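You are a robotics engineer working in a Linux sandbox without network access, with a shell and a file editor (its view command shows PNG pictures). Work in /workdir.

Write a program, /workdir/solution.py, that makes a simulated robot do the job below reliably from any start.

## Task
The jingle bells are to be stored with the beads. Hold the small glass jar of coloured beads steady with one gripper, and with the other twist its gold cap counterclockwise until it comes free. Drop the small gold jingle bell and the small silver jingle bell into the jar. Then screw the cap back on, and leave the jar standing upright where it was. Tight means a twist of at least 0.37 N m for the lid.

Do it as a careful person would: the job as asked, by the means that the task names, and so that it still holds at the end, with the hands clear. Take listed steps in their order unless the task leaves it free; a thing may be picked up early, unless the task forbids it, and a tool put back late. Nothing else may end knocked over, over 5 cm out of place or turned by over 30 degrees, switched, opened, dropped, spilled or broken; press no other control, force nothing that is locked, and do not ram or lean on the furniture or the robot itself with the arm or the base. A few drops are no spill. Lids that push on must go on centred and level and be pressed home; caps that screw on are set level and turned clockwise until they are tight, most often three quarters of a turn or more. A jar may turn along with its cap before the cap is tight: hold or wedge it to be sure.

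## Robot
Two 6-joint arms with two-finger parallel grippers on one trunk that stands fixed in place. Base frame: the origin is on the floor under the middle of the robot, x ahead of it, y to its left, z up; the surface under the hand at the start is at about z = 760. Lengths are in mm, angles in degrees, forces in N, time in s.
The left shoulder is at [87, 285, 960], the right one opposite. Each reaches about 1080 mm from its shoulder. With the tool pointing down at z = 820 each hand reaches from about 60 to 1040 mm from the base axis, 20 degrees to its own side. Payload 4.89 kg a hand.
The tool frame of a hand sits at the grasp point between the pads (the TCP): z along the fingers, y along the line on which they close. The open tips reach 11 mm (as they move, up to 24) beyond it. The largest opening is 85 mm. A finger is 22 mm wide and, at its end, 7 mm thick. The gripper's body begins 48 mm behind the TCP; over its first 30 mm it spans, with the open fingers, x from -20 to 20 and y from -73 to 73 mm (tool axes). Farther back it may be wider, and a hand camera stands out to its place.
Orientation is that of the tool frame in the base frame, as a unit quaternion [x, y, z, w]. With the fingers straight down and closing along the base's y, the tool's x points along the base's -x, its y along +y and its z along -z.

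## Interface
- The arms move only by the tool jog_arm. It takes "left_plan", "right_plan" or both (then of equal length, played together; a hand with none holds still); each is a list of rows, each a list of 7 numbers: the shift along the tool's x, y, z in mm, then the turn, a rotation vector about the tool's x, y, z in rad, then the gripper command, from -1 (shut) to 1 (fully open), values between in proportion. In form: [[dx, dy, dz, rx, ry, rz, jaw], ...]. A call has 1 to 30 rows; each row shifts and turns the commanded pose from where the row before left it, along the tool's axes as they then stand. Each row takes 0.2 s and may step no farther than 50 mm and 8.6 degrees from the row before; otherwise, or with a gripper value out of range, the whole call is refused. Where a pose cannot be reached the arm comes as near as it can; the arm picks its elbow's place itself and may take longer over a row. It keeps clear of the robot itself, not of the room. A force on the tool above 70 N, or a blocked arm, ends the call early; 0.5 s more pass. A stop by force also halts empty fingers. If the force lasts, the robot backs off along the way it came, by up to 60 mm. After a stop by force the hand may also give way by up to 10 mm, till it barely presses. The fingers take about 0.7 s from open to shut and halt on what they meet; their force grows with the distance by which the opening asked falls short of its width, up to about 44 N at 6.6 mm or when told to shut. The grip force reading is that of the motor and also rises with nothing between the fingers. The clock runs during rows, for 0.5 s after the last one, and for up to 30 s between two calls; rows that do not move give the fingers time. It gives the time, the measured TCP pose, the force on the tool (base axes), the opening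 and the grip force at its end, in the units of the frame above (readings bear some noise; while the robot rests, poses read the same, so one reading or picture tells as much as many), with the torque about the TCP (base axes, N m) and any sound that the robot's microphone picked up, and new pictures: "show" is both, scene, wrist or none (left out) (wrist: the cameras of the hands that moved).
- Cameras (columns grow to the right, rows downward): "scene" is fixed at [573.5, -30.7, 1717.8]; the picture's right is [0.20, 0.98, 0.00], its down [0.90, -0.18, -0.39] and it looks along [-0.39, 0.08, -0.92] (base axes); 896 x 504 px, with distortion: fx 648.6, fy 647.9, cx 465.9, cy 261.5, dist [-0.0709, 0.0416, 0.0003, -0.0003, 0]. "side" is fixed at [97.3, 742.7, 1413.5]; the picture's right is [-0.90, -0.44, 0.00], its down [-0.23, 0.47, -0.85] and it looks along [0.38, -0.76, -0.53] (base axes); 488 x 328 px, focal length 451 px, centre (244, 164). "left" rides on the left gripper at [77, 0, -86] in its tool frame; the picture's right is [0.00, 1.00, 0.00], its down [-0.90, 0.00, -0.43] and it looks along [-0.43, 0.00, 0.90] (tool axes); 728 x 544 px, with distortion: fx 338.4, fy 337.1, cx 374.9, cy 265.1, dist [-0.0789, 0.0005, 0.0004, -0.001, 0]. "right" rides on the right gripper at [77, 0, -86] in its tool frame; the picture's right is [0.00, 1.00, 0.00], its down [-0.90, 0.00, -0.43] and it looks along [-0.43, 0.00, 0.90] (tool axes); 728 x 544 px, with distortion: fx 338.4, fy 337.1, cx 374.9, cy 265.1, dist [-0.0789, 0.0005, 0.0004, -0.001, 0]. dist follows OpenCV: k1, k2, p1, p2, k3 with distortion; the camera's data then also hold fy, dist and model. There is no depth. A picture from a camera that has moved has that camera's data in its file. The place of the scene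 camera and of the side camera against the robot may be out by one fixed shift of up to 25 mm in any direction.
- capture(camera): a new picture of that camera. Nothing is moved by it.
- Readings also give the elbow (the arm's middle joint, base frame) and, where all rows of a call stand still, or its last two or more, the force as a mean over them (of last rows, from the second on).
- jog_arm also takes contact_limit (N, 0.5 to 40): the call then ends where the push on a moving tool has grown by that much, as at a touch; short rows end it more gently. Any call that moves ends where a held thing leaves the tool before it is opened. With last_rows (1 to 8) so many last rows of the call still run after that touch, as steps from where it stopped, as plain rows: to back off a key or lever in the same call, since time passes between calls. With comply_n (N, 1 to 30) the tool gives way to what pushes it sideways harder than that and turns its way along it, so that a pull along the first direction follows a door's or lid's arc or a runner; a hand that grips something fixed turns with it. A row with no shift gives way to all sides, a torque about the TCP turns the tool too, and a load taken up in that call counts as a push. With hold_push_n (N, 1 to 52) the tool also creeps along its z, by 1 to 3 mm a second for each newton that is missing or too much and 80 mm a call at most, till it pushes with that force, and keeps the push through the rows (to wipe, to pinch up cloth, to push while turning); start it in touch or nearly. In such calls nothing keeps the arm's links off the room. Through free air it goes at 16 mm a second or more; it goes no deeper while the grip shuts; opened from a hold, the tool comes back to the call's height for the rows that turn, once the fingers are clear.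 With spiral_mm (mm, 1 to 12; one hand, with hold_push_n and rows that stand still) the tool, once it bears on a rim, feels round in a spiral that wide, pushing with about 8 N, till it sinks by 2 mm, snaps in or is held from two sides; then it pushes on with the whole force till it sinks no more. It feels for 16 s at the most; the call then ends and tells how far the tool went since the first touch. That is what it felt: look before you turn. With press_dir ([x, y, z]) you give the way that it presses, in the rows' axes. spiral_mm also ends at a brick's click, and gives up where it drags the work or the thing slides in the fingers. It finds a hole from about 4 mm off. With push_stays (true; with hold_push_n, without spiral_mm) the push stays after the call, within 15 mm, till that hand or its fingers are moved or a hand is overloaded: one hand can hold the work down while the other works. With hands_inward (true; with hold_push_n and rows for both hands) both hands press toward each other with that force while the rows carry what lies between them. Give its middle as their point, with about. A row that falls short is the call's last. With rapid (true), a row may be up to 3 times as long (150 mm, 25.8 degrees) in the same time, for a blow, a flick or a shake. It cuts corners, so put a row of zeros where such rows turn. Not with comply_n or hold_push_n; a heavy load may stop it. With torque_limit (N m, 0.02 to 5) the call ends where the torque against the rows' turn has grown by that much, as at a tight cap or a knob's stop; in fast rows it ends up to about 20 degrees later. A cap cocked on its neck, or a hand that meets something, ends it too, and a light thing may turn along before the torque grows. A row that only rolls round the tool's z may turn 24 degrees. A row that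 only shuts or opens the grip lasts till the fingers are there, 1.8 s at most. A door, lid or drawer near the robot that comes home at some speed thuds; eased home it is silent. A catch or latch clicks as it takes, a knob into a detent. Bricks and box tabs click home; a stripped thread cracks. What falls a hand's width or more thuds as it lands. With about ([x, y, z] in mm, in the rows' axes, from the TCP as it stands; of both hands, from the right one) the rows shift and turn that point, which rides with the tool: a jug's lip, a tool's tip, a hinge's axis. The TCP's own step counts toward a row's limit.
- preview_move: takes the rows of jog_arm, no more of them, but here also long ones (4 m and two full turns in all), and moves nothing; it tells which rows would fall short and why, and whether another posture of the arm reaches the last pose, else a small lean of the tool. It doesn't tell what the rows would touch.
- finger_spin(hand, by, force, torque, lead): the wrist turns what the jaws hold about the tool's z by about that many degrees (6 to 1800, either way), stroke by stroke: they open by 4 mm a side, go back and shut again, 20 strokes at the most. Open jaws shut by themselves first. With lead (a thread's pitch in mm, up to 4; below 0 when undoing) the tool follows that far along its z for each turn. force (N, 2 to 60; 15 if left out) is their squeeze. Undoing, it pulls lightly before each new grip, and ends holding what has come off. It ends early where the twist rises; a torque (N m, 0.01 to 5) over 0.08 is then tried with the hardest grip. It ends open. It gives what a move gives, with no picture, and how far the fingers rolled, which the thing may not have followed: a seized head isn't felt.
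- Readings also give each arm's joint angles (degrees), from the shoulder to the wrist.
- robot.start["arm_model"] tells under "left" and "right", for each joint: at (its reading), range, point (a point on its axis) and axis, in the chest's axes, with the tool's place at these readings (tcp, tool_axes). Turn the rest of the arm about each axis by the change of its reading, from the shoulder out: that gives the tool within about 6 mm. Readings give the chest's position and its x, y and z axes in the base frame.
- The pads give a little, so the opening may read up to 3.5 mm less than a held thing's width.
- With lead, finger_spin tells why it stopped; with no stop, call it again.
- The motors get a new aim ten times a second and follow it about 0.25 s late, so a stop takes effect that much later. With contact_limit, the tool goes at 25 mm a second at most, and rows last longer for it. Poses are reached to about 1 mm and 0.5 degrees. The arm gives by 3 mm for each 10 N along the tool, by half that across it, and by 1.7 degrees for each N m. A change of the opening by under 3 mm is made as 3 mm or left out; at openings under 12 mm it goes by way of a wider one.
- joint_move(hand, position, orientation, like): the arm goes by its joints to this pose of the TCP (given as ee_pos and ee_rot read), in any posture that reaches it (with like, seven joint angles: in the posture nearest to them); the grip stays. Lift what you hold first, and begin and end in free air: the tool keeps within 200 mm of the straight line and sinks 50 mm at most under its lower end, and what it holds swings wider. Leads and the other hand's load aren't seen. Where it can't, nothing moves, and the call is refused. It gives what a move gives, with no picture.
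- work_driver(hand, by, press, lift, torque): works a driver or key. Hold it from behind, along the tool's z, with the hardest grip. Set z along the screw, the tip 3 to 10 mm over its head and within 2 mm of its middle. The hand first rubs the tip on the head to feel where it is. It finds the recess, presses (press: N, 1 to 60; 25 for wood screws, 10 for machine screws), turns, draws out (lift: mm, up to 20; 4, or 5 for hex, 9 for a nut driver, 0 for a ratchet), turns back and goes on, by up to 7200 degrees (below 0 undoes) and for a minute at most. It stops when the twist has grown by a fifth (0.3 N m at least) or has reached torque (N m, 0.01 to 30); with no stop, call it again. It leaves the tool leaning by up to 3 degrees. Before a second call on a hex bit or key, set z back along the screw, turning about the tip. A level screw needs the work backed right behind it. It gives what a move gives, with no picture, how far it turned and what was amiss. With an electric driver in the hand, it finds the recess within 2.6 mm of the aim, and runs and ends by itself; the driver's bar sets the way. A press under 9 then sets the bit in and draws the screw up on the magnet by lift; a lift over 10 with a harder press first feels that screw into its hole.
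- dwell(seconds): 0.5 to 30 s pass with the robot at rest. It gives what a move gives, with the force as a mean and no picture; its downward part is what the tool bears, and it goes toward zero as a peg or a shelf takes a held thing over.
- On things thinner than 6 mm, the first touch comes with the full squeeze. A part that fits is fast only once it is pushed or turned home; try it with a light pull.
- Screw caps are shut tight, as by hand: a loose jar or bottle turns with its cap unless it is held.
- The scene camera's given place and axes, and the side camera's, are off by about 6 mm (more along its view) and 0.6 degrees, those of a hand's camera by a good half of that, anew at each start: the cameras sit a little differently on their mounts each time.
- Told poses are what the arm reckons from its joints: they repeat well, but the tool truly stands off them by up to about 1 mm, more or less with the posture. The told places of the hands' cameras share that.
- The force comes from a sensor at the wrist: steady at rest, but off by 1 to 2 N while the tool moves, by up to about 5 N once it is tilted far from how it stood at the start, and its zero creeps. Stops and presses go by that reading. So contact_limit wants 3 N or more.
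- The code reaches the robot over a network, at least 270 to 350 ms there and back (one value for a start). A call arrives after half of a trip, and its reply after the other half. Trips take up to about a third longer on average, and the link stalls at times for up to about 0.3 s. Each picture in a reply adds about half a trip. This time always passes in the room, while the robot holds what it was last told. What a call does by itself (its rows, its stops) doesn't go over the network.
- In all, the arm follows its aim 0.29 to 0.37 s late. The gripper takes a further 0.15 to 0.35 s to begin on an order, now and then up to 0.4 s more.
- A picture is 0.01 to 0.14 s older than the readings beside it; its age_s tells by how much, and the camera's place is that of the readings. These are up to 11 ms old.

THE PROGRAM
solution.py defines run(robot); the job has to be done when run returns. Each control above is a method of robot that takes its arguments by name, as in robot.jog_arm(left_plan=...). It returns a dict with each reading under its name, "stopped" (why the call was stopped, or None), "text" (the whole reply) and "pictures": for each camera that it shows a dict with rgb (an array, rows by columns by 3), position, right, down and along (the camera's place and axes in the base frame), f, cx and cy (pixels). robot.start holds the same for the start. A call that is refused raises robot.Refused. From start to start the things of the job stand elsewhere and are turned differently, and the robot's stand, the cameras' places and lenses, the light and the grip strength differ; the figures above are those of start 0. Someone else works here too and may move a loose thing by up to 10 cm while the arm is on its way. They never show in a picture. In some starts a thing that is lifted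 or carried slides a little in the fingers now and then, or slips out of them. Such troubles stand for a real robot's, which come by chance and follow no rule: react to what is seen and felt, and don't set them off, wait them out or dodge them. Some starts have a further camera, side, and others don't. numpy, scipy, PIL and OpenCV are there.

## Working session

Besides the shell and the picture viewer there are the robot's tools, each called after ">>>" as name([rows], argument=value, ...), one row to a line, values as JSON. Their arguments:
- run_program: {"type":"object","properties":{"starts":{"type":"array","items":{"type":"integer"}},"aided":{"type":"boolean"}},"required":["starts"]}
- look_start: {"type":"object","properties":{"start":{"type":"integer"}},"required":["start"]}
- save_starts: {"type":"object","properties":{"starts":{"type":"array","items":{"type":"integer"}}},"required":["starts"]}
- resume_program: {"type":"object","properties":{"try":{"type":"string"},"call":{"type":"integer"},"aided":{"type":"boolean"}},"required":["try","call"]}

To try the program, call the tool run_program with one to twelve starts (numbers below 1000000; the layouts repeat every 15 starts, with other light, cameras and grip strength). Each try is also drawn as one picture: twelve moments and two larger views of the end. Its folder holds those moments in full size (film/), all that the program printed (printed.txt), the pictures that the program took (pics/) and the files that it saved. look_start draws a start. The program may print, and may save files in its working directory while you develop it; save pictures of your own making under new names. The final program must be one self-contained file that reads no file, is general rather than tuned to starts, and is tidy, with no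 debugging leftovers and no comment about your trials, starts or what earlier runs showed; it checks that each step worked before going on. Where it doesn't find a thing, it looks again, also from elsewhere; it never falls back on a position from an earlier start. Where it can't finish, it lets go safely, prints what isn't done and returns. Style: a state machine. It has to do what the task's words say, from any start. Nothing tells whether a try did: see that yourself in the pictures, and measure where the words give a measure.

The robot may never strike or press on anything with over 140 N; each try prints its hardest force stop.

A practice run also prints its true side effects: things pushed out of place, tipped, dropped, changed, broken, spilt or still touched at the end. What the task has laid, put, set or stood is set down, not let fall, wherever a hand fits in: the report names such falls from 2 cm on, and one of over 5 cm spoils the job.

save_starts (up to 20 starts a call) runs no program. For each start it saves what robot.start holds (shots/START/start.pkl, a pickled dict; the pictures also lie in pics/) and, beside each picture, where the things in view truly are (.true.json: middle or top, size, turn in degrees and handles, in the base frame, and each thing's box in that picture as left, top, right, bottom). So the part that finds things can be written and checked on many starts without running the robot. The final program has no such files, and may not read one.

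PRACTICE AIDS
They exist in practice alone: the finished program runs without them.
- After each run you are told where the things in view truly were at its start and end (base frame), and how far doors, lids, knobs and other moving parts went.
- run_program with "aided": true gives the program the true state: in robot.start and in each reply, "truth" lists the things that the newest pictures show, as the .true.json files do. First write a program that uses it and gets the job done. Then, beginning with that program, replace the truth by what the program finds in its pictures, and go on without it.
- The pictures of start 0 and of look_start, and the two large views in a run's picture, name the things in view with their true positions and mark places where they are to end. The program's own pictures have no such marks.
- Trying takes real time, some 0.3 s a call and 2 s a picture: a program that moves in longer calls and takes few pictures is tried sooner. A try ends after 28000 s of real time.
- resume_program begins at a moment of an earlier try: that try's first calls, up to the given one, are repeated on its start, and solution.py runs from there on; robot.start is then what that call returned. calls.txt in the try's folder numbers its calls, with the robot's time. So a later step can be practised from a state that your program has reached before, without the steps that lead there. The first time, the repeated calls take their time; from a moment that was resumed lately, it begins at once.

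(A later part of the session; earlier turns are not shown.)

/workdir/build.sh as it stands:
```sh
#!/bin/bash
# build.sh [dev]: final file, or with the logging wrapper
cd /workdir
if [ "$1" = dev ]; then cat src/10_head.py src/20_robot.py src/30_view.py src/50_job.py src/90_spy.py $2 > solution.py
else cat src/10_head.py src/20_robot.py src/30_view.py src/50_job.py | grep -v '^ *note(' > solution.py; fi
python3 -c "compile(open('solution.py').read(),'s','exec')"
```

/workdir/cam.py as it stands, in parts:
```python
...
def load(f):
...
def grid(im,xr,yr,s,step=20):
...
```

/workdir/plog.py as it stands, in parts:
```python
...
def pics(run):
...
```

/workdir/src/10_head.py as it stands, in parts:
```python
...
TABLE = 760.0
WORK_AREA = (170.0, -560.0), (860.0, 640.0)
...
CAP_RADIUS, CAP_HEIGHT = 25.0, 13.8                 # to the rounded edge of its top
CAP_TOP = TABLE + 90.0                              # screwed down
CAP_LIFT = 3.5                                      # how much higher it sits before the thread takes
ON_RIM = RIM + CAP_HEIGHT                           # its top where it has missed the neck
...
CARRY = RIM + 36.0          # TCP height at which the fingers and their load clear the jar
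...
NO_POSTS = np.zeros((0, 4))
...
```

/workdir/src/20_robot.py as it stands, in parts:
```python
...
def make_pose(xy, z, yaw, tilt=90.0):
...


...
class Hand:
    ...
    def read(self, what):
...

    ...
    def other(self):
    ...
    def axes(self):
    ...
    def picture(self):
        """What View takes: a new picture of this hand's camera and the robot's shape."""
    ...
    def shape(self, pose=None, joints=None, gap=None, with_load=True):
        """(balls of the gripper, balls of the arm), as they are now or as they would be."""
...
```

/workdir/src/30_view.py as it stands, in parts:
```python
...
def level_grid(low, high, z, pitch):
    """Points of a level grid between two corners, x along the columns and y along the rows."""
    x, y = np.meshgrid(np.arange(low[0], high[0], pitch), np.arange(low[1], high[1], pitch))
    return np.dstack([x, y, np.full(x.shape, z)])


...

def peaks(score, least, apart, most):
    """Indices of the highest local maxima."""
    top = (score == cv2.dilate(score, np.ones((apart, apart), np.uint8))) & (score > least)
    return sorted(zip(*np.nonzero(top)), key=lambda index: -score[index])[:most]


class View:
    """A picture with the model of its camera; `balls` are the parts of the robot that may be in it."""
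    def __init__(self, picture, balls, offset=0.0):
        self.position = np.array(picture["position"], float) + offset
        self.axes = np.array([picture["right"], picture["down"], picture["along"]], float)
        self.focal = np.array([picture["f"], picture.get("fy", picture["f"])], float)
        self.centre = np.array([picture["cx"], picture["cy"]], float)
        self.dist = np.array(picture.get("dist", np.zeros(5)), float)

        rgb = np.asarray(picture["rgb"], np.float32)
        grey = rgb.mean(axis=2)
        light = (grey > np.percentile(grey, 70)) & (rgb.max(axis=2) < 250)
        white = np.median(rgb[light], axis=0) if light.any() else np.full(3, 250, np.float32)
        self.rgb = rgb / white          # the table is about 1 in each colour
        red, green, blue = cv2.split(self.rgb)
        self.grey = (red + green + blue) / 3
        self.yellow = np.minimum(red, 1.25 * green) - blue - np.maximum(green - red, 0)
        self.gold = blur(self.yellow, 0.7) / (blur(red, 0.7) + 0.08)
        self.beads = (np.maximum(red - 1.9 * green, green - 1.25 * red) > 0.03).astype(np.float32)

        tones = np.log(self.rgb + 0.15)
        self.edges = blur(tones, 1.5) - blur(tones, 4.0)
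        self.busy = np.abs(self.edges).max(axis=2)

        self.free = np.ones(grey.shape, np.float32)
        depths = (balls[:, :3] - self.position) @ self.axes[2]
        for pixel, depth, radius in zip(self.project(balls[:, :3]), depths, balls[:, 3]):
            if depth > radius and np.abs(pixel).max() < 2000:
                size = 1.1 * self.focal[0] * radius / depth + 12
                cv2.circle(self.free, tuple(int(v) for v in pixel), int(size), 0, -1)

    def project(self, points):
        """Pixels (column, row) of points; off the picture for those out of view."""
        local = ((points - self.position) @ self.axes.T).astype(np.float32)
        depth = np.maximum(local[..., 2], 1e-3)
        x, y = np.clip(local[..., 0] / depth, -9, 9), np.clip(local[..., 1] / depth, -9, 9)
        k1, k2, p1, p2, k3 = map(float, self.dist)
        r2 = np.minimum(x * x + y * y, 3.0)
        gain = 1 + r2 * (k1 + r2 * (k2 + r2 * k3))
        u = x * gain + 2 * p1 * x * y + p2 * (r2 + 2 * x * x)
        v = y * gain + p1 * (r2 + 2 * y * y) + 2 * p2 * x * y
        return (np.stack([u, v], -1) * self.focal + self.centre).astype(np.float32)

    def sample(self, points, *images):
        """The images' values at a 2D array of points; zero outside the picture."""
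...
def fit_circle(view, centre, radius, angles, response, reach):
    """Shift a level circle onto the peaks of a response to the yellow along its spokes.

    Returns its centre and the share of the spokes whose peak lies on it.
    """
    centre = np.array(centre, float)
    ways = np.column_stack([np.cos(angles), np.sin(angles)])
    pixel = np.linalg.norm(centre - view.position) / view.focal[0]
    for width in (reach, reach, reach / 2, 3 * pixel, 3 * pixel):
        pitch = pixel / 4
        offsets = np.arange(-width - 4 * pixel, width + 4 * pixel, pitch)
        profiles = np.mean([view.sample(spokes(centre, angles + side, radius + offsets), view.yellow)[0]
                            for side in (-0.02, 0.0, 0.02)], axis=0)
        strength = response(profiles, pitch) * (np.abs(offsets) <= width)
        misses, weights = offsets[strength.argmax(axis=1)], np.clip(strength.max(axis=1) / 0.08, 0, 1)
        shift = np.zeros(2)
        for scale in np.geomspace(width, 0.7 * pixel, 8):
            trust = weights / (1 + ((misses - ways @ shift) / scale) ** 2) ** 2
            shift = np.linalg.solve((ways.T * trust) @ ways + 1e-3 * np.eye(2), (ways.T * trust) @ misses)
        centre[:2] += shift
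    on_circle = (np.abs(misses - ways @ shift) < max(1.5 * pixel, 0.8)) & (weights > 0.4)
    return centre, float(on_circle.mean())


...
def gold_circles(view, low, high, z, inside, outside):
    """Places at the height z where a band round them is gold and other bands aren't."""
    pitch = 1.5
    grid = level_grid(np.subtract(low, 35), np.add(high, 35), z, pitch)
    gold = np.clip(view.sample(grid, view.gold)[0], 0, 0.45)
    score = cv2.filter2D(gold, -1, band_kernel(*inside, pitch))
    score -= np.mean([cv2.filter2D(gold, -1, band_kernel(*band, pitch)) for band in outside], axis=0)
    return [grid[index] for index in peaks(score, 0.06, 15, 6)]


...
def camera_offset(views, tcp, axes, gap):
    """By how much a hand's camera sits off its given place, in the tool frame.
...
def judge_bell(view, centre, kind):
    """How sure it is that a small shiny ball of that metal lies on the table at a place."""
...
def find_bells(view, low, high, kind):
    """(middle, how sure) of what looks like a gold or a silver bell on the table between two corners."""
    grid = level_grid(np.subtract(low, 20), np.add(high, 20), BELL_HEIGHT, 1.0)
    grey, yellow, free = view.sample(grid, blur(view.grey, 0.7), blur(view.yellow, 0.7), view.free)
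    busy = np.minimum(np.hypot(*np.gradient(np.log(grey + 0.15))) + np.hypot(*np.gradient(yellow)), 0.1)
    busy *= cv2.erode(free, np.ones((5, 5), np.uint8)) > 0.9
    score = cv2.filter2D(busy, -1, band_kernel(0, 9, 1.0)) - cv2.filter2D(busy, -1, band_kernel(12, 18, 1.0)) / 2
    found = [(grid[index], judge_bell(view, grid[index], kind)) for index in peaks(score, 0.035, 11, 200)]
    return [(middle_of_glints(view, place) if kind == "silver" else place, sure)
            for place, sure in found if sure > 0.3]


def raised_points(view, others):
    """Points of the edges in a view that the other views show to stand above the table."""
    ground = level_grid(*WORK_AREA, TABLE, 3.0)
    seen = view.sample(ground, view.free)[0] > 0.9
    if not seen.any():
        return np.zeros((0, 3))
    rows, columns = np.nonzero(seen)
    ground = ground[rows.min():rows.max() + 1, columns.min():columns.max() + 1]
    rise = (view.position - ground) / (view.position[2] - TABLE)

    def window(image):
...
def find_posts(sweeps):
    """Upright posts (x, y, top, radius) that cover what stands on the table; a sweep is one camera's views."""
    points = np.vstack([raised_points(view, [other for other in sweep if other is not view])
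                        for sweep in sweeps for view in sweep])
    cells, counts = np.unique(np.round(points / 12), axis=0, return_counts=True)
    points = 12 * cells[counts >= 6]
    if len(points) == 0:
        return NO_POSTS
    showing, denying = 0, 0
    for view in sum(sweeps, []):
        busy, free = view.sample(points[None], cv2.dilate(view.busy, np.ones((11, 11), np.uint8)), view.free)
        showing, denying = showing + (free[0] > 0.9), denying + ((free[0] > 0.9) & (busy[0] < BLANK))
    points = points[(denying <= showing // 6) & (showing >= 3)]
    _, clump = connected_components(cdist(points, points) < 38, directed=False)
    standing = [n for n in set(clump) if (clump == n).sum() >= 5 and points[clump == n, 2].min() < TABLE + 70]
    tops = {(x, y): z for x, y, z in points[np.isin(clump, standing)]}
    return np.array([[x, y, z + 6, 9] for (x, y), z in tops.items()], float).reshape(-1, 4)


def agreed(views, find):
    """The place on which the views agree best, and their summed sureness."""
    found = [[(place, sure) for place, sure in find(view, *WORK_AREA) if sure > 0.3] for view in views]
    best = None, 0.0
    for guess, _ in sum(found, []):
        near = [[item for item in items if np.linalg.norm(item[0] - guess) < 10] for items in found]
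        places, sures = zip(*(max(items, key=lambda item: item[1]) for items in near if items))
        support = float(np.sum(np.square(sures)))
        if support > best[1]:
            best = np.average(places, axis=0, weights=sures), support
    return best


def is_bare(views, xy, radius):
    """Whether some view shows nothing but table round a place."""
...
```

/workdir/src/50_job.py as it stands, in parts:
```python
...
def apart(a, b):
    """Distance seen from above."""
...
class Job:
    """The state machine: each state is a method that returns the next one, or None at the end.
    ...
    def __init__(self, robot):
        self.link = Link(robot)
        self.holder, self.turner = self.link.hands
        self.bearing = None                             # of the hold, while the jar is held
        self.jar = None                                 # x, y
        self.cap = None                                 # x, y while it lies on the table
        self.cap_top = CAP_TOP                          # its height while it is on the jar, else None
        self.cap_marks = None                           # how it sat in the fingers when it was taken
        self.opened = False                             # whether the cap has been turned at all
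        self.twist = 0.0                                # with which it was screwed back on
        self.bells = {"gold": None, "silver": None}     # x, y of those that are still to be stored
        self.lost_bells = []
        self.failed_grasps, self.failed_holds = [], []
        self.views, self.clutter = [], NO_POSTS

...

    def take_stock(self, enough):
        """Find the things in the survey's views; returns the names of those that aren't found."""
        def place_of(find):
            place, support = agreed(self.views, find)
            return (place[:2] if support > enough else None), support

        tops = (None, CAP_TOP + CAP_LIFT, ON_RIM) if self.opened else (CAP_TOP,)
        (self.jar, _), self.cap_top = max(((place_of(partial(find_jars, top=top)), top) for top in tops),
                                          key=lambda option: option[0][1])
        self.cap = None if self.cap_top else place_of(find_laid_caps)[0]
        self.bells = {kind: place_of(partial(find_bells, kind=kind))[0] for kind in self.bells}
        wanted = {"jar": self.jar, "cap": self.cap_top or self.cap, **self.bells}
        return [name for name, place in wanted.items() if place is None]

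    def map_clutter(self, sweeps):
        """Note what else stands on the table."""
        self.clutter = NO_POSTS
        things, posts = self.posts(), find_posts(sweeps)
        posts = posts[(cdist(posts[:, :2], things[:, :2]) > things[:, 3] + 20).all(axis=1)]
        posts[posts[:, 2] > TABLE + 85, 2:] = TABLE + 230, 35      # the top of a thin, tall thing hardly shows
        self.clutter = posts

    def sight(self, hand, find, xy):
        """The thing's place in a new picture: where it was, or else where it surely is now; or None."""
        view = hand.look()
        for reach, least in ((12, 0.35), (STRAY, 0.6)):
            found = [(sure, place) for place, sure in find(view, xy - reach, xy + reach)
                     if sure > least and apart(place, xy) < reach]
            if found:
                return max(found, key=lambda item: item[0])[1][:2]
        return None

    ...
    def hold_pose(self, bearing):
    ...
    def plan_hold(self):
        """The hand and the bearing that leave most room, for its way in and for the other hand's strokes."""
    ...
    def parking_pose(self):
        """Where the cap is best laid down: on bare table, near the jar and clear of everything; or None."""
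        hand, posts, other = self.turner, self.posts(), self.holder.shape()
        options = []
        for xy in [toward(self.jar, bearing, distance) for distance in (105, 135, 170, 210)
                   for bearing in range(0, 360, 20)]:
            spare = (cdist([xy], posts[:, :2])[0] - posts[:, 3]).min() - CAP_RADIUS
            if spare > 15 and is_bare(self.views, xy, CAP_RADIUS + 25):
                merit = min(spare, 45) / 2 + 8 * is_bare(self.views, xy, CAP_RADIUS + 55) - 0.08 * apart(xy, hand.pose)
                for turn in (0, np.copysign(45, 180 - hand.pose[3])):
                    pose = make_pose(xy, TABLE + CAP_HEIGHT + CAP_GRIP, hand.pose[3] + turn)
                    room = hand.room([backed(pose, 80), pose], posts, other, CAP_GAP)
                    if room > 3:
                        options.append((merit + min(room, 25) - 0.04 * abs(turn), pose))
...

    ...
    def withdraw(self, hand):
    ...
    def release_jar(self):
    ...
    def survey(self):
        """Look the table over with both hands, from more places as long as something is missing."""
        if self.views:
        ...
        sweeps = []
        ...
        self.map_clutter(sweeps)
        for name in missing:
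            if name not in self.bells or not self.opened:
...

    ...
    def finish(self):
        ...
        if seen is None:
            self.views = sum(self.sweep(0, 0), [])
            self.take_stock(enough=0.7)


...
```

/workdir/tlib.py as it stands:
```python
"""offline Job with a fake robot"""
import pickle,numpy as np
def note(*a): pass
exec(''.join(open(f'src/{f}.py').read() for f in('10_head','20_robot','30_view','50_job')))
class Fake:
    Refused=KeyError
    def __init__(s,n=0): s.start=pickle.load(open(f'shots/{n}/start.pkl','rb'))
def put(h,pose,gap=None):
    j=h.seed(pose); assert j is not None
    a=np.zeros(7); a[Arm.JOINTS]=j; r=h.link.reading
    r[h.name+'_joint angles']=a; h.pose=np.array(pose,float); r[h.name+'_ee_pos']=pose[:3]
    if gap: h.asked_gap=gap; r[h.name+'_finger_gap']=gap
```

```bash
cd /workdir; cp -r src tmp/src_v2; python3 - <<'E'
def rep(a,b):
    global s
    assert s.count(a)==1,(s.count(a),a)
    s=s.replace(a,b)
p='src/30_view.py'; s=open(p).read()
rep('''    x, y = np.meshgrid(np.arange(low[0], high[0], pitch), np.arange(low[1], high[1], pitch))
    return np.dstack([x, y, np.full(x.shape, z)])
''','''    x, y = np.meshgrid(*(np.arange(a, b, pitch, dtype=np.float32) for a, b in zip(low, high)))
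    return np.dstack([x, y, np.full_like(x, z)])
''')
rep('''def peaks(score, least, apart, most):
    """Indices of the highest local maxima."""
    top = (score == cv2.dilate(score, np.ones((apart, apart), np.uint8))) & (score > least)
    return sorted(zip(*np.nonzero(top)), key=lambda index: -score[index])[:most]
''','''def peaks(grid, score, least, spacing, most):
    """The grid's points at the highest local maxima of a score."""
    top = (score == cv2.dilate(score, np.ones((spacing, spacing), np.uint8))) & (score > least)
    return grid[top][np.argsort(-score[top])[:most]].astype(float)
''')
rep('''    return [grid[index] for index in peaks(score, 0.06, 15, 6)]''','''    return peaks(grid, score, 0.06, 15, 6)''')
rep('''    found = [(grid[index], judge_bell(view, grid[index], kind)) for index in peaks(score, 0.035, 11, 200)]''',
'''    found = [(place, judge_bell(view, place, kind)) for place in peaks(grid, score, 0.035, 11, 200)]''')
rep('''        local = ((points - self.position) @ self.axes.T).astype(np.float32)
''','''        local = np.subtract(points, self.position, dtype=np.float32) @ self.axes.T.astype(np.float32)
''')
rep('''        return (np.stack([u, v], -1) * self.focal + self.centre).astype(np.float32)
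''','''        return np.stack([u, v], -1) * self.focal + self.centre
''')
rep('''picture["f"])], float)
        self.centre = np.array([picture["cx"], picture["cy"]], float)''','''picture["f"])], np.float32)
        self.centre = np.array([picture["cx"], picture["cy"]], np.float32)''')
rep('''    pixel = np.linalg.norm(centre - view.position) / view.focal[0]''','''    pixel = np.linalg.norm(centre - view.position) / float(view.focal[0])''')
i=s.index('def agreed(views, find):')
s=s[:i]+'''def bare_radii(view):
    """For each point of a grid over the work area, how far round it the view shows nothing but table."""
    busy, grey, gold, free = view.sample(level_grid(*WORK_AREA, TABLE, MAP_PITCH),
                                         view.busy, view.grey, view.gold, view.free)
    bare = (free > 0.9) & (busy < 2 * BLANK) & (grey > 0.45) & (np.abs(cv2.medianBlur(gold, 5)) < 0.09)
    return MAP_PITCH * cv2.distanceTransform(np.pad(bare, 1).astype(np.uint8), cv2.DIST_L2, 5)[1:-1, 1:-1]


class Chart:
    """What sweeps over the table have shown: the things looked for, the clutter and the bare places."""

    def __init__(self, finders):
        self.finders = finders
        self.sightings = {name: [] for name in finders}
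        self.posts, self.bare = NO_POSTS, 0.0

    def add(self, sweeps):
        self.posts = np.vstack([self.posts, find_posts(sweeps)])
        for view in sum(sweeps, []):
            self.bare = np.maximum(self.bare, bare_radii(view))
            for name, find in self.finders.items():
                self.sightings[name].append([item for item in find(view, *WORK_AREA) if item[1] > 0.3])

    def agreed(self, name):
        """The place of a thing on which the views agree best, and their summed sureness."""
        best = None, 0.0
        for guess, _ in sum(self.sightings[name], []):
            near = [[item for item in items if np.linalg.norm(item[0] - guess) < 10] for items in self.sightings[name]]
            places, sures = zip(*(max(items, key=lambda item: item[1]) for items in near if items))
            support = float(np.sum(np.square(sures)))
            if support > best[1]:
                best = np.average(places, axis=0, weights=sures), support
        return best

    def bare_round(self, xy):
        """How far round a place there is nothing but table."""
        column, row = np.clip((xy - WORK_AREA[0]) / MAP_PITCH, 0, np.array(self.bare.shape[::-1]) - 1)
        return self.bare[int(round(row)), int(round(column))]
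'''
rep("ground = level_grid(*WORK_AREA, TABLE, 3.0)","ground = level_grid(*WORK_AREA, TABLE, MAP_PITCH)")
open(p,'w').write(s)

p='src/10_head.py'; s=open(p).read()
rep('''BLANK = ''','''MAP_PITCH = 3.0
BLANK = ''')
open(p,'w').write(s)

p='src/50_job.py'; s=open(p).read()
rep("self.views, self.clutter = [], NO_POSTS","self.chart, self.clutter = None, NO_POSTS")
i=s.index('    def take_stock(self, enough):'); j=s.index('    def sight(self')
s=s[:i]+'''    def cap_tops(self):
        """The heights at which the cap may sit on the jar by now; None for off it."""
        return (None, CAP_TOP + CAP_LIFT, ON_RIM) if self.opened else (CAP_TOP,)

    def look_over(self):
        """Chart the table, from more places as long as something is missing; returns the names of what is."""
        finders = {("jar", top): partial(find_jars, top=top) for top in self.cap_tops()}
        finders.update({kind: partial(find_bells, kind=kind) for kind in self.bells}, cap=find_laid_caps)
        self.chart = Chart(finders)
        for ahead, aside in ((0, 0), (60, -170), (60, 170), (210, 0)):
            self.chart.add(self.sweep(ahead, aside))
            missing = self.take_stock(enough=0.7 if ahead else 1.1)
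            if not missing:
                break
        self.clutter = NO_POSTS
        things, posts = self.posts(), self.chart.posts
        self.clutter = posts[(cdist(posts[:, :2], things[:, :2]) > things[:, 3] + 20).all(axis=1)]
        return missing

    def take_stock(self, enough):
        """Take the things' places from the chart; returns the names of those that it doesn't show well enough."""
        def place_of(name):
            place, support = self.chart.agreed(name)
            return place[:2] if support > enough else None

        self.cap_top = max(self.cap_tops(), key=lambda top: self.chart.agreed(("jar", top))[1])
        self.jar = place_of(("jar", self.cap_top))
        self.cap = None if self.cap_top else place_of("cap")
        self.bells = {kind: place_of(kind) for kind in self.bells}
        wanted = {"jar": self.jar, "cap": self.cap_top or self.cap, **self.bells}
        return [name for name, place in wanted.items() if place is None]

'''+s[j:]
rep('''            if spare > 15 and is_bare(self.views, xy, CAP_RADIUS + 25):
                merit = min(spare, 45) / 2 + 8 * is_bare(self.views, xy, CAP_RADIUS + 55) - 0.08 * apart(xy, hand.pose)
''','''            bare = self.chart.bare_round(xy) - CAP_RADIUS
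            if spare > 15 and bare > 25:
                merit = min(spare, 45) / 2 + min(bare, 55) / 4 - 0.08 * apart(xy, hand.pose)
''')
i=s.index('''        """Look the table over with both hands, from more'''); j=s.index('        for name in missing:')
s=s[:i]+'''        """Look the table over with both hands."""
        if self.chart:
            self.withdraw(self.turner)
            self.release_jar()
            self.withdraw(self.holder)
'''+s[j:].replace('for name in missing:','for name in self.look_over():',1)
rep('''            self.views = sum(self.sweep(0, 0), [])
            self.take_stock(enough=0.7)
''','''            self.look_over()
''')
open(p,'w').write(s)
p='src/30_view.py'; s=open(p).read()
rep('''    return np.array([[x, y, z + 6, 9] for (x, y), z in tops.items()], float).reshape(-1, 4)
''','''    return np.array([[x, y, z + 6, 9] for (x, y), z in tops.items()], float).reshape(-1, 4)
''')
open(p,'w').write(s)
p='src/50_job.py'; s=open(p).read()
rep('''> things[:, 3] + 20).all(axis=1)]
''','''> things[:, 3] + 20).all(axis=1)]
        self.clutter[self.clutter[:, 2] > TABLE + 85, 2:] = TABLE + 230, 35    # a thin, tall thing's top hardly shows
''')
open(p,'w').write(s)
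E
cat > t_mem.py <<'E'
import sys,time,resource,glob,json
from tlib import *
from plog import pics
from cam import load
def replay(run,k0=0,opened=False,bells=None):
    job=Job(Fake(0)); job.opened=opened
    if bells is not None: job.bells={b:None for b in bells}
    P=[e for e in pics(run) if e['tag']=='survey']; first=P[:8]; P=P[k0:]
    def shots_of(Q):
        shots={h:[] for h in job.link.hands}
        for k in range(4):
            es=Q[2*k:2*k+2]
            for e in es:
                h=[h for h in job.link.hands if h.name==e['cam']][0]
                put(h,make_pose(e['pos'],e['pos'][2],180))
            for e in es:
                h=[h for h in job.link.hands if h.name==e['cam']][0]
                shots[h].append((load(e['file']),np.vstack([h.shape(with_load=False)[0],*h.other.shape()])))
        return shots
    shots=shots_of(first)
    for h in shots: h.camera_offset=camera_offset([View(*s) for s in shots[h]],h.position,h.axes,h.gap)
    def sweep(a,b):
        Q=[P.pop(0) for _ in range(8)]; shots=shots_of(Q); job.truth=Q[-1]['things']
        return [[View(*s,h.axes@h.camera_offset) for s in shots[h]] for h in shots]
    job.sweep=sweep
    return job
if __name__=='__main__':
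  for run in sys.argv[1:]:
    job=replay(run); t=time.process_time()
    print(job.look_over(),job.jar.round(),{k:v.round() for k,v in job.bells.items()},len(job.clutter),end=' ')
    h,b=job.plan_hold(); job.holder,job.turner=h,h.other; job.bearing=b
    put(h,job.hold_pose(b),59); put(h.other,make_pose(job.jar,CARRY,b+45),50); job.cap_top=None
    print(job.parking_pose().round(),round(time.process_time()-t,1),'s',resource.getrusage(0).ru_maxrss//1024,'MB')
E
python3 t_mem.py runs/014_start{46,47,49,51,52,53,54,55,56}; grep -h parking_pose runs/014_start*/log.txt
```

```text
[] [396. 152.] {'gold': array([369., -12.]), 'silver': array([340.,  52.])} 163 [291. 152. 784. 232.  90.] 11.4 s 353 MB
[] [306.  47.] {'gold': array([ 366., -221.]), 'silver': array([321., -35.])} 107 [409. -40. 784. 278.  90.] 11.0 s 358 MB
[] [397. 225.] {'gold': array([ 299., -221.]), 'silver': array([ 344., -139.])} 155 [345. 134. 784. 278.  90.] 11.4 s 360 MB
[] [285.  96.] {'gold': array([323., -88.]), 'silver': array([441., -31.])} 185 [365.  29. 784. 278.  90.] 11.5 s 368 MB
[] [411. 142.] {'gold': array([440., -72.]), 'silver': array([ 244., -248.])} 151 [393.  39. 784. 278.  90.] 10.8 s 374 MB
[] [293. -20.] {'gold': array([310.,  35.]), 'silver': array([418., -69.])} 138 [ 360. -137.  784.  278.   90.] 10.5 s 379 MB
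[] [314. 204.] {'gold': array([248., -39.]), 'silver': array([503.,  56.])} 157 [333. 100. 784. 285.  90.] 11.0 s 379 MB
[] [465. 156.] {'gold': array([ 324., -119.]), 'silver': array([322.,  -5.])} 115 [360. 156. 784. 232.  90.] 11.1 s 382 MB
[] [419. 203.] {'gold': array([293., 136.]), 'silver': array([318.,  50.])} 175 [400.  99. 784. 278.  90.] 11.3 s 385 MB
  -> parking_pose [292.31, 152.85, 783.8, 232.5, 90.0]
  -> parking_pose [411.59, -39.19, 783.8, 277.5, 90.0]
  -> parking_pose [343.13, 134.38, 783.8, 277.5, 90.0]
  -> parking_pose [263.5, -6.88, 783.8, 277.5, 90.0]
  -> parking_pose [307.19, 140.85, 783.8, 232.5, 90.0]
  -> parking_pose [359.41, -138.26, 783.8, 277.5, 90.0]
  -> parking_pose [367.74, 113.55, 783.8, 285.0, 90.0]
  -> parking_pose [333.03, 156.77, 783.8, 277.5, 90.0]
```

```bash
cd /workdir; ./build.sh dev; awk 'length>120' src/[1-5]*.py
```

```text
(no output)
```

>>> run_program(starts=[45,48,50,56,57,58,59,60,62,65], aided=true)

```text
start 45: the program ran to its end; ended at 406 s after 181 calls; force stops 0; side effects: none; picture: runs/015_start45/film.png
truly, at the start (base frame, mm): bead jar middle [354.0, 61.0, 804.0], turned 30.0 degrees; jingle bell middle [337.0, 204.0, 770.0], turned 94.0 degrees; jingle bell middle [407.0, -121.0, 770.0], turned -121.0 degrees; ornament stand middle [572.0, -180.0, 864.0], turned 90.0 degrees; pipe cleaner middle [603.0, 278.0, 763.0]; bead bowl middle [468.0, 0.0, 783.0], turned 90.0 degrees; pipe cleaner middle [632.0, 277.0, 763.0]; lid middle [354.0, 61.0, 844.0], turned 29.0 degrees; gift box lid middle [720.0, -180.0, 769.0], turned 93.0 degrees; coiling dowel middle [685.0, 230.0, 765.0], turned 94.0 degrees; star ornament middle [536.0, -345.0, 762.0], turned 110.0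 degrees
truly, at the end (base frame, mm): bead jar middle [356.0, 61.0, 804.0], turned 30.0 degrees; jingle bell middle [363.0, 52.0, 791.0], turned -51.0 degrees; jingle bell middle [357.0, 75.0, 793.0], turned 134.0 degrees; sponge middle [550.0, -450.0, 776.0]; star ornament middle [536.0, -345.0, 762.0], turned 110.0 degrees; yarn ball middle [629.0, 679.0, 806.0], turned 110.0 degrees; pipe cleaner middle [603.0, 278.0, 763.0]; pipe cleaner middle [632.0, 277.0, 763.0]
Both bells are in the jar, and its cap is on with 0.61 N m.
OPEN BELL BELL measure_neck fetch_cap set_cap park_cap CAP CLOSE

start 48: the program ran to its end; ended at 408 s after 183 calls; force stops 0; side effects: none; picture: runs/015_start48/film.png
truly, at the start (base frame, mm): bead jar middle [314.0, 204.0, 804.0], turned -111.0 degrees; jingle bell middle [389.0, 92.0, 770.0], turned 56.0 degrees; jingle bell middle [295.0, -191.0, 770.0], turned -71.0 degrees; bead bowl middle [659.0, -50.0, 783.0], turned 90.0 degrees; lid middle [314.0, 204.0, 844.0], turned -111.0 degrees; ornament stand middle [622.0, -230.0, 864.0], turned 90.0 degrees; mini pom-pom middle [808.0, -34.0, 771.0], turned 105.0 degrees; mini pom-pom middle [816.0, -19.0, 771.0], turned 126.0 degrees; mini pom-pom middle [826.0, -39.0, 771.0], turned 110.0 degrees; mini pom-pom middle [827.0, -6.0, 771.0], turned 152.0 degrees; pipe cleaner middle [653.0, 228.0, 763.0]; coiling dowel middle [735.0, 180.0, 765.0], turned 94.0 degrees; mini pom-pom middle [833.0, -21.0, 771.0], turned 94.0 degrees; pipe cleaner middle [682.0, 228.0, 763.0]; mini pom-pom middle [845.0, -9.0, 771.0], turned 148.0 degrees; mini pom-pom middle [846.0, -34.0, 771.0], turned 133.0 degrees
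truly, at the end (base frame, mm): bead jar middle [314.0, 205.0, 804.0], turned -111.0 degrees; jingle bell middle [301.0, 202.0, 791.0], turned -6.0 degrees; jingle bell middle [328.0, 197.0, 794.0], turned -62.0 degrees; sponge middle [600.0, -500.0, 776.0]; lid middle [314.0, 205.0, 844.0], turned -20.0 degrees; star ornament middle [586.0, -395.0, 762.0], turned 110.0 degrees; yarn ball middle [679.0, 629.0, 806.0], turned 110.0 degrees
Both bells are in the jar, and its cap is on with 0.60 N m.
OPEN BELL BELL measure_neck fetch_cap set_cap park_cap CAP CLOSE

start 50: the program ran to its end; ended at 367 s after 164 calls; force stops 0; side effects: none; picture: runs/015_start50/film.png
truly, at the start (base frame, mm): bead jar middle [257.0, 137.0, 804.0], turned 177.0 degrees; jingle bell middle [311.0, 9.0, 770.0], turned -29.0 degrees; jingle bell middle [352.0, -145.0, 770.0], turned -142.0 degrees; bead bowl middle [502.0, 0.0, 783.0], turned 90.0 degrees; pipe cleaner middle [603.0, 278.0, 763.0]; pipe cleaner middle [632.0, 277.0, 763.0]; ornament stand middle [572.0, -180.0, 864.0], turned 90.0 degrees; coiling dowel middle [685.0, 230.0, 765.0], turned 94.0 degrees; lid middle [257.0, 137.0, 844.0], turned 177.0 degrees; yarn ball middle [629.0, 679.0, 806.0], turned 110.0 degrees; yarn end middle [687.0, 652.0, 776.0]
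truly, at the end (base frame, mm): bead jar middle [254.0, 138.0, 804.0], turned 176.0 degrees; jingle bell middle [250.0, 150.0, 790.0], turned 50.0 degrees; jingle bell middle [246.0, 127.0, 795.0], turned 155.0 degrees; sponge middle [550.0, -450.0, 776.0]; star ornament middle [536.0, -345.0, 762.0], turned 110.0 degrees; yarn ball middle [629.0, 679.0, 806.0], turned 110.0 degrees; pipe cleaner middle [603.0, 278.0, 763.0]; lid middle [254.0, 138.0, 844.0], turned -88.0 degrees; pipe cleaner middle [632.0, 277.0, 763.0]
Both bells are in the jar, and its cap is on with 0.64 N m.
OPEN BELL BELL CAP CLOSE

start 56: the program ran to its end; ended at 334 s after 158 calls; force stops 0; side effects: none; picture: runs/015_start56/film.png
truly, at the start (base frame, mm): bead jar middle [418.0, 203.0, 804.0], turned 165.0 degrees; jingle bell middle [291.0, 136.0, 770.0], turned -6.0 degrees; jingle bell middle [318.0, 49.0, 770.0], turned -73.0 degrees; lid middle [418.0, 203.0, 844.0], turned 165.0 degrees; yarn ball middle [629.0, 679.0, 806.0], turned 110.0 degrees; yarn end middle [687.0, 652.0, 776.0]; bead bowl middle [667.0, 0.0, 783.0], turned 90.0 degrees
truly, at the end (base frame, mm): bead jar middle [419.0, 202.0, 804.0], turned 165.0 degrees; jingle bell middle [416.0, 212.0, 789.0], turned 49.0 degrees; jingle bell middle [430.0, 198.0, 797.0], turned -135.0 degrees; sponge middle [550.0, -450.0, 776.0]; lid middle [419.0, 202.0, 844.0], turned 172.0 degrees; star ornament middle [536.0, -345.0, 762.0], turned 110.0 degrees; pipe cleaner middle [603.0, 278.0, 763.0]; pipe cleaner middle [632.0, 277.0, 763.0]
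truly, parts that move: brown first winding arch turns from 0 (shut) to 120 (open) degrees: 0 at the start, 0 to 0 on the way, 0 at the end
Both bells are in the jar, and its cap is on with 0.64 N m.
OPEN BELL BELL CAP CLOSE

start 57: the program ran to its end; ended at 369 s after 170 calls; force stops 0; side effects: none; picture: runs/015_start57/film.png
truly, at the start (base frame, mm): bead jar middle [228.0, -148.0, 804.0], turned -69.0 degrees; jingle bell middle [251.0, 31.0, 770.0], turned 164.0 degrees; jingle bell middle [214.0, -3.0, 770.0], turned 93.0 degrees; sponge middle [550.0, -500.0, 776.0]; star ornament middle [536.0, -395.0, 762.0], turned 110.0 degrees; bead bowl middle [598.0, -50.0, 783.0], turned 90.0 degrees; ink pad middle [720.0, -500.0, 768.0], turned 90.0 degrees; rubber stamp middle [720.0, -380.0, 799.0], turned 158.0 degrees; lid middle [228.0, -148.0, 844.0], turned -69.0 degrees; pipe cleaner middle [603.0, 228.0, 763.0]; ornament stand middle [572.0, -230.0, 864.0], turned 90.0 degrees; pipe cleaner middle [632.0, 228.0, 763.0]; coiling dowel middle [685.0, 180.0, 765.0], turned 94.0 degrees
truly, at the end (base frame, mm): bead jar middle [228.0, -148.0, 804.0], turned -68.0 degrees; jingle bell middle [218.0, -156.0, 791.0], turned 116.0 degrees; jingle bell middle [248.0, -148.0, 796.0], turned 155.0 degrees; sponge middle [550.0, -500.0, 776.0]; star ornament middle [536.0, -395.0, 762.0], turned 110.0 degrees; yarn ball middle [629.0, 629.0, 806.0], turned 110.0 degrees; ornament stand middle [572.0, -230.0, 864.0], turned 90.0 degrees; yarn end middle [686.0, 602.0, 776.0]; lid middle [228.0, -148.0, 844.0], turned 24.0 degrees; rubber stamp middle [720.0, -380.0, 799.0], turned 158.0 degrees
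Both bells are in the jar, and its cap is on with 0.68 N m.
OPEN BELL BELL CAP CLOSE

start 58: the program ran to its end; ended at 349 s after 164 calls; force stops 0; side effects: none; picture: runs/015_start58/film.png
truly, at the start (base frame, mm): bead jar middle [353.0, 101.0, 804.0], turned 129.0 degrees; jingle bell middle [255.0, -113.0, 770.0], turned -86.0 degrees; jingle bell middle [435.0, -176.0, 770.0], turned -59.0 degrees; ornament stand middle [572.0, -180.0, 864.0], turned 90.0 degrees; lid middle [353.0, 101.0, 844.0], turned 129.0 degrees; pipe cleaner middle [603.0, 278.0, 763.0]; star ornament middle [536.0, -345.0, 762.0], turned 110.0 degrees; pipe cleaner middle [632.0, 277.0, 763.0]; gift box lid middle [720.0, -180.0, 769.0], turned 93.0 degrees; bead bowl middle [621.0, 0.0, 783.0], turned 90.0 degrees; coiling dowel middle [685.0, 230.0, 765.0], turned 94.0 degrees; rubber stamp middle [720.0, -330.0, 799.0], turned 158.0 degrees; sponge middle [550.0, -450.0, 776.0]
truly, at the end (base frame, mm): bead jar middle [353.0, 98.0, 804.0], turned 128.0 degrees; jingle bell middle [360.0, 109.0, 790.0], turned -61.0 degrees; jingle bell middle [336.0, 94.0, 796.0], turned 48.0 degrees; sponge middle [550.0, -450.0, 776.0]; star ornament middle [536.0, -345.0, 762.0], turned 110.0 degrees; pipe cleaner middle [603.0, 278.0, 763.0]; pipe cleaner middle [632.0, 277.0, 763.0]; lid middle [353.0, 98.0, 844.0], turned -135.0 degrees
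Both bells are in the jar, and its cap is on with 0.61 N m.
OPEN BELL BELL CAP CLOSE

start 59: the program ran to its end; ended at 360 s after 163 calls; force stops 0; side effects: none; picture: runs/015_start59/film.png
truly, at the start (base frame, mm): bead jar middle [314.0, 127.0, 804.0], turned -68.0 degrees; jingle bell middle [510.0, 51.0, 770.0], turned 43.0 degrees; jingle bell middle [457.0, -49.0, 770.0], turned -23.0 degrees; pipe cleaner middle [653.0, 278.0, 763.0]; pipe cleaner middle [682.0, 277.0, 763.0]; ornament stand middle [622.0, -180.0, 864.0], turned 90.0 degrees; coiling dowel middle [735.0, 230.0, 765.0], turned 94.0 degrees; bead bowl middle [666.0, 0.0, 783.0], turned 90.0 degrees; yarn ball middle [679.0, 679.0, 806.0], turned 110.0 degrees; star ornament middle [586.0, -345.0, 762.0], turned 110.0 degrees; gift box lid middle [770.0, -180.0, 769.0], turned 93.0 degrees; yarn end middle [737.0, 652.0, 776.0]; lid middle [314.0, 127.0, 844.0], turned -68.0 degrees
truly, at the end (base frame, mm): bead jar middle [315.0, 125.0, 804.0], turned -68.0 degrees; jingle bell middle [304.0, 120.0, 791.0], turned 6.0 degrees; jingle bell middle [330.0, 120.0, 794.0], turned -100.0 degrees; sponge middle [600.0, -450.0, 776.0]; star ornament middle [586.0, -345.0, 762.0], turned 110.0 degrees; lid middle [315.0, 125.0, 844.0], turned 33.0 degrees; yarn ball middle [679.0, 679.0, 806.0], turned 110.0 degrees
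Both bells are in the jar, and its cap is on with 0.66 N m.
OPEN BELL BELL CAP CLOSE

start 60: the program ran to its end; ended at 351 s after 159 calls; force stops 0; side effects: none; picture: runs/015_start60/film.png
truly, at the start (base frame, mm): bead jar middle [354.0, 61.0, 804.0], turned 30.0 degrees; jingle bell middle [337.0, 204.0, 770.0], turned 94.0 degrees; jingle bell middle [407.0, -121.0, 770.0], turned -121.0 degrees; ornament stand middle [572.0, -180.0, 864.0], turned 90.0 degrees; bead bowl middle [468.0, 0.0, 783.0], turned 90.0 degrees; pipe cleaner middle [603.0, 278.0, 763.0]; gift box lid middle [720.0, -180.0, 769.0], turned 93.0 degrees; pipe cleaner middle [632.0, 277.0, 763.0]; star ornament middle [536.0, -345.0, 762.0], turned 110.0 degrees; lid middle [354.0, 61.0, 844.0], turned 29.0 degrees; coiling dowel middle [685.0, 230.0, 765.0], turned 94.0 degrees; rubber stamp middle [720.0, -330.0, 799.0], turned 158.0 degrees; sponge middle [550.0, -450.0, 776.0]; mini pom-pom middle [758.0, 15.0, 771.0], turned 105.0 degrees; gift box middle [840.0, -180.0, 795.0], turned 90.0 degrees; mini pom-pom middle [776.0, 11.0, 771.0], turned 110.0 degrees
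truly, at the end (base frame, mm): bead jar middle [354.0, 60.0, 804.0], turned 29.0 degrees; jingle bell middle [364.0, 51.0, 792.0], turned 50.0 degrees; jingle bell middle [354.0, 60.0, 796.0], turned 56.0 degrees; sponge middle [550.0, -450.0, 776.0]; star ornament middle [536.0, -345.0, 762.0], turned 110.0 degrees; yarn ball middle [629.0, 679.0, 806.0], turned 110.0 degrees; pipe cleaner middle [603.0, 278.0, 763.0]; pipe cleaner middle [632.0, 277.0, 763.0]
Both bells are in the jar, and its cap is on with 0.63 N m.
OPEN BELL BELL CAP CLOSE

start 62: the program ran to its end; ended at 358 s after 158 calls; force stops 0; side effects: none; picture: runs/015_start62/film.png
truly, at the start (base frame, mm): bead jar middle [307.0, 48.0, 804.0], turned -154.0 degrees; jingle bell middle [367.0, -218.0, 770.0], turned -112.0 degrees; jingle bell middle [323.0, -33.0, 770.0], turned 11.0 degrees; pipe cleaner middle [653.0, 278.0, 763.0]; pipe cleaner middle [682.0, 278.0, 763.0]; ornament stand middle [622.0, -180.0, 864.0], turned 90.0 degrees; coiling dowel middle [735.0, 230.0, 765.0], turned 94.0 degrees; bead bowl middle [694.0, 0.0, 783.0], turned 90.0 degrees; star ornament middle [586.0, -345.0, 762.0], turned 110.0 degrees; wooden base middle [820.0, 190.0, 765.0], turned 90.0 degrees; lid middle [307.0, 48.0, 844.0], turned -154.0 degrees; mini pom-pom middle [816.0, 31.0, 771.0], turned 126.0 degrees; mini pom-pom middle [808.0, 16.0, 771.0], turned 105.0 degrees; mini pom-pom middle [827.0, 44.0, 771.0], turned 152.0 degrees; mini pom-pom middle [833.0, 29.0, 771.0], turned 94.0 degrees; mini pom-pom middle [826.0, 11.0, 771.0], turned 110.0 degrees
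truly, at the end (base frame, mm): bead jar middle [306.0, 49.0, 804.0], turned -155.0 degrees; jingle bell middle [296.0, 53.0, 790.0], turned -35.0 degrees; jingle bell middle [313.0, 35.0, 796.0], turned 137.0 degrees; sponge middle [600.0, -450.0, 776.0]; star ornament middle [586.0, -345.0, 762.0], turned 110.0 degrees; yarn ball middle [678.0, 679.0, 806.0], turned 110.0 degrees
Both bells are in the jar, and its cap is on with 0.64 N m.
OPEN BELL BELL CAP CLOSE

start 65: the program ran to its end; ended at 364 s after 161 calls; force stops 0; side effects: none; picture: runs/015_start65/film.png
truly, at the start (base frame, mm): bead jar middle [257.0, 137.0, 804.0], turned 177.0 degrees; jingle bell middle [311.0, 9.0, 770.0], turned -29.0 degrees; jingle bell middle [352.0, -145.0, 770.0], turned -142.0 degrees; ornament stand middle [572.0, -180.0, 864.0], turned 90.0 degrees; bead bowl middle [502.0, 0.0, 783.0], turned 90.0 degrees; gift box lid middle [720.0, -180.0, 769.0], turned 93.0 degrees; mini pom-pom middle [758.0, 15.0, 771.0], turned 105.0 degrees; star ornament middle [536.0, -345.0, 762.0], turned 110.0 degrees; mini pom-pom middle [776.0, 11.0, 771.0], turned 110.0 degrees; mini pom-pom middle [766.0, 30.0, 771.0], turned 126.0 degrees; pipe cleaner middle [632.0, 277.0, 763.0]; pipe cleaner middle [603.0, 278.0, 763.0]; rubber stamp middle [720.0, -330.0, 799.0], turned 158.0 degrees; mini pom-pom middle [797.0, -12.0, 771.0], turned 127.0 degrees; mini pom-pom middle [783.0, 28.0, 771.0], turned 94.0 degrees; pom-pom tray middle [790.0, 5.0, 771.0], turned 90.0 degrees
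truly, at the end (base frame, mm): bead jar middle [257.0, 137.0, 804.0], turned 177.0 degrees; jingle bell middle [254.0, 147.0, 791.0], turned -54.0 degrees; jingle bell middle [269.0, 123.0, 798.0], turned -112.0 degrees; sponge middle [550.0, -450.0, 776.0]; star ornament middle [536.0, -345.0, 762.0], turned 110.0 degrees; pipe cleaner middle [603.0, 278.0, 763.0]; lid middle [257.0, 137.0, 844.0], turned -176.0 degrees; pipe cleaner middle [632.0, 277.0, 763.0]
Both bells are in the jar, and its cap is on with 0.64 N m.
OPEN BELL BELL CAP CLOSE
```

```bash
cd /workdir; python3 chk.py runs/015_*; for n in 45 48; do echo; grep -A22 -m1 '== fetch_cap' runs/015_start$n/log.txt | tail -15 | cut -c1-150;  grep -m1 -A8 '== set_cap' runs/015_start$n/log.txt | cut -c1-150; done; grep -h check_tight runs/015*/log.txt | grep -v ==; grep -h 'check_cap \[' runs/015*/log.txt
```

```text
015_start45 stock[[354,60],[338,203],[407,-122]]
015_start48 stock[[313,205],[388,93],[294,-190]]
015_start50 stock[[256,138],[310,11],[350,-142]]
015_start56 stock[[419,203],[293,136],[318,50]]
015_start57 stock[[231,-147],[253,31],[216,-3]]
015_start58 stock[[353,99],[255,-115],[434,-178]]
015_start59 stock[[314,126],[509,50],[456,-50]]
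015_start60 stock[[354,62],[337,205],[406,-120]]
015_start62 stock[[307,47],[367,-221],[322,-35]]
015_start65 stock[[258,137],[312,9],[352,-146]]

  -> measure [286.23, -54.62, 773.8]
 #93 210s r n22 [286.3, -54.9, 783.5] yaw 194.9 F [0.7, 0.7, 0.5] T [-0.11, 0.12, 0.01] gap 66.0 
 #94 212s r n1 [286.3, -54.9, 783.5] yaw 194.9 F [0.7, 0.8, 0.9] T [-0.14, 0.11, 0.01] gap 50.8 
  -> cap_in_fingers [0.69, -0.53]
 #96 214s r n2 [286.4, -54.8, 795.8] yaw 194.9 F [1.2, 0.9, 0.3] T [-0.15, 0.18, -0.01] gap 50.8 
   MOVED lid 0 [287.0, -55.0, 768.0] -> [287.0, -55.0, 780.0] tilt 0
== set_cap
 #97 219s r n16 [355.0, 60.6, 883.8] yaw 194.9 F [0.4, 0.3, 0.2] T [-0.06, 0.04, 0.0] gap 50.8 
   MOVED lid 0 [287.0, -55.0, 780.0] -> [355.0, 61.0, 868.0] tilt 0
  -> cap_in_fingers [2.22, -0.31]
set_cap [-0.09, -0.69] 0.8 1.53
== park_cap
  -> parking_pose [273.98, -6.47, 783.8, 195.0, 90.0]
 #99 222s r n8 [274.4, -6.4, 884.1] yaw 194.9 F [1.2, 0.1, 0.4] T [-0.03, 0.19, 0.0] gap 50.8 
   MOVED lid 0 [355.0, 61.0, 868.0] -> [275.0, -6.0, 868.0] tilt 0
== set_cap
 #97 219s r n16 [355.0, 60.6, 883.8] yaw 194.9 F [0.4, 0.3, 0.2] T [-0.06, 0.04, 0.0] gap 50.8 
   MOVED lid 0 [287.0, -55.0, 780.0] -> [355.0, 61.0, 868.0] tilt 0
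  -> cap_in_fingers [2.22, -0.31]
set_cap [-0.09, -0.69] 0.8 1.53
== park_cap
  -> parking_pose [273.98, -6.47, 783.8, 195.0, 90.0]
 #99 222s r n8 [274.4, -6.4, 884.1] yaw 194.9 F [1.2, 0.1, 0.4] T [-0.03, 0.19, 0.0] gap 50.8 
   MOVED lid 0 [355.0, 61.0, 868.0] -> [275.0, -6.0, 868.0] tilt 0

  -> measure [413.15, 167.58, 773.8]
 #93 208s r n22 [413.4, 165.9, 783.7] yaw 195.2 F [-0.3, 0.2, 0.4] T [-0.05, -0.04, 0.01] gap 66.5 
 #94 210s r n3 [412.8, 168.4, 783.6] yaw 195.2 F [0.0, -0.4, 0.3] T [0.04, -0.03, 0.0] gap 66.5 
 #95 212s r n3 [413.5, 167.5, 783.7] yaw 195.2 F [-0.2, 0.0, 0.6] T [-0.02, -0.02, 0.0] gap 66.5 
 #96 214s r n1 [413.5, 167.5, 783.8] yaw 194.8 F [-0.1, 0.2, 0.1] T [-0.05, -0.02, 0.01] gap 50.5 
  -> cap_in_fingers [-0.82, -0.18]
 #98 216s r n2 [413.4, 167.3, 795.5] yaw 194.9 F [-0.2, 0.2, 0.2] T [-0.04, -0.02, 0.0] gap 50.5 
   MOVED lid 0 [413.0, 167.0, 768.0] -> [413.0, 167.0, 779.0] tilt 0
== set_cap
 #99 220s r n14 [314.5, 203.9, 884.2] yaw 194.8 F [0.3, -0.1, 0.3] T [0.01, 0.06, 0.01] gap 50.2 
   MOVED lid 0 [413.0, 167.0, 779.0] -> [314.0, 204.0, 870.0] tilt 0
  -> cap_in_fingers [-3.47, -0.13]
set_cap [0.88, -0.23] 0.83 2.65
== park_cap
  -> parking_pose [412.92, 167.8, 783.8, 195.0, 90.0]
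== set_cap
 #99 220s r n14 [314.5, 203.9, 884.2] yaw 194.8 F [0.3, -0.1, 0.3] T [0.01, 0.06, 0.01] gap 50.2 
   MOVED lid 0 [413.0, 167.0, 779.0] -> [314.0, 204.0, 870.0] tilt 0
  -> cap_in_fingers [-3.47, -0.13]
set_cap [0.88, -0.23] 0.83 2.65
== park_cap
  -> parking_pose [412.92, 167.8, 783.8, 195.0, 90.0]
 #101 223s r n8 [413.2, 167.8, 884.0] yaw 194.8 F [-0.3, 0.1, 0.3] T [-0.06, -0.03, 0.01] gap 50.2 
   MOVED lid 0 [314.0, 204.0, 870.0] -> [413.0, 168.0, 877.0] tilt 0
check_tight 0.61 -0.34
check_tight 0.6 1.08
check_tight 0.64 0.94
check_tight 0.64 0.24
check_tight 0.68 0.6
check_tight 0.61 -0.13
check_tight 0.66 0.74
check_tight 0.63 1.05
check_tight 0.64 0.8
check_tight 0.64 0.66
check_cap [0.73, 0.15, 2.66]
check_cap [0.97, 0.82, 4.09]
check_cap [-0.1, -0.48, 3.44]
check_cap [-0.07, 0.38, 3.46]
check_cap [-0.19, 1.14, 3.72]
check_cap [-0.24, -1.47, 2.64]
check_cap [0.01, -0.89, 3.56]
check_cap [0.12, 0.13, 3.68]
check_cap [0.49, 0.77, 3.68]
check_cap [0.7, 0.38, 3.5]
```

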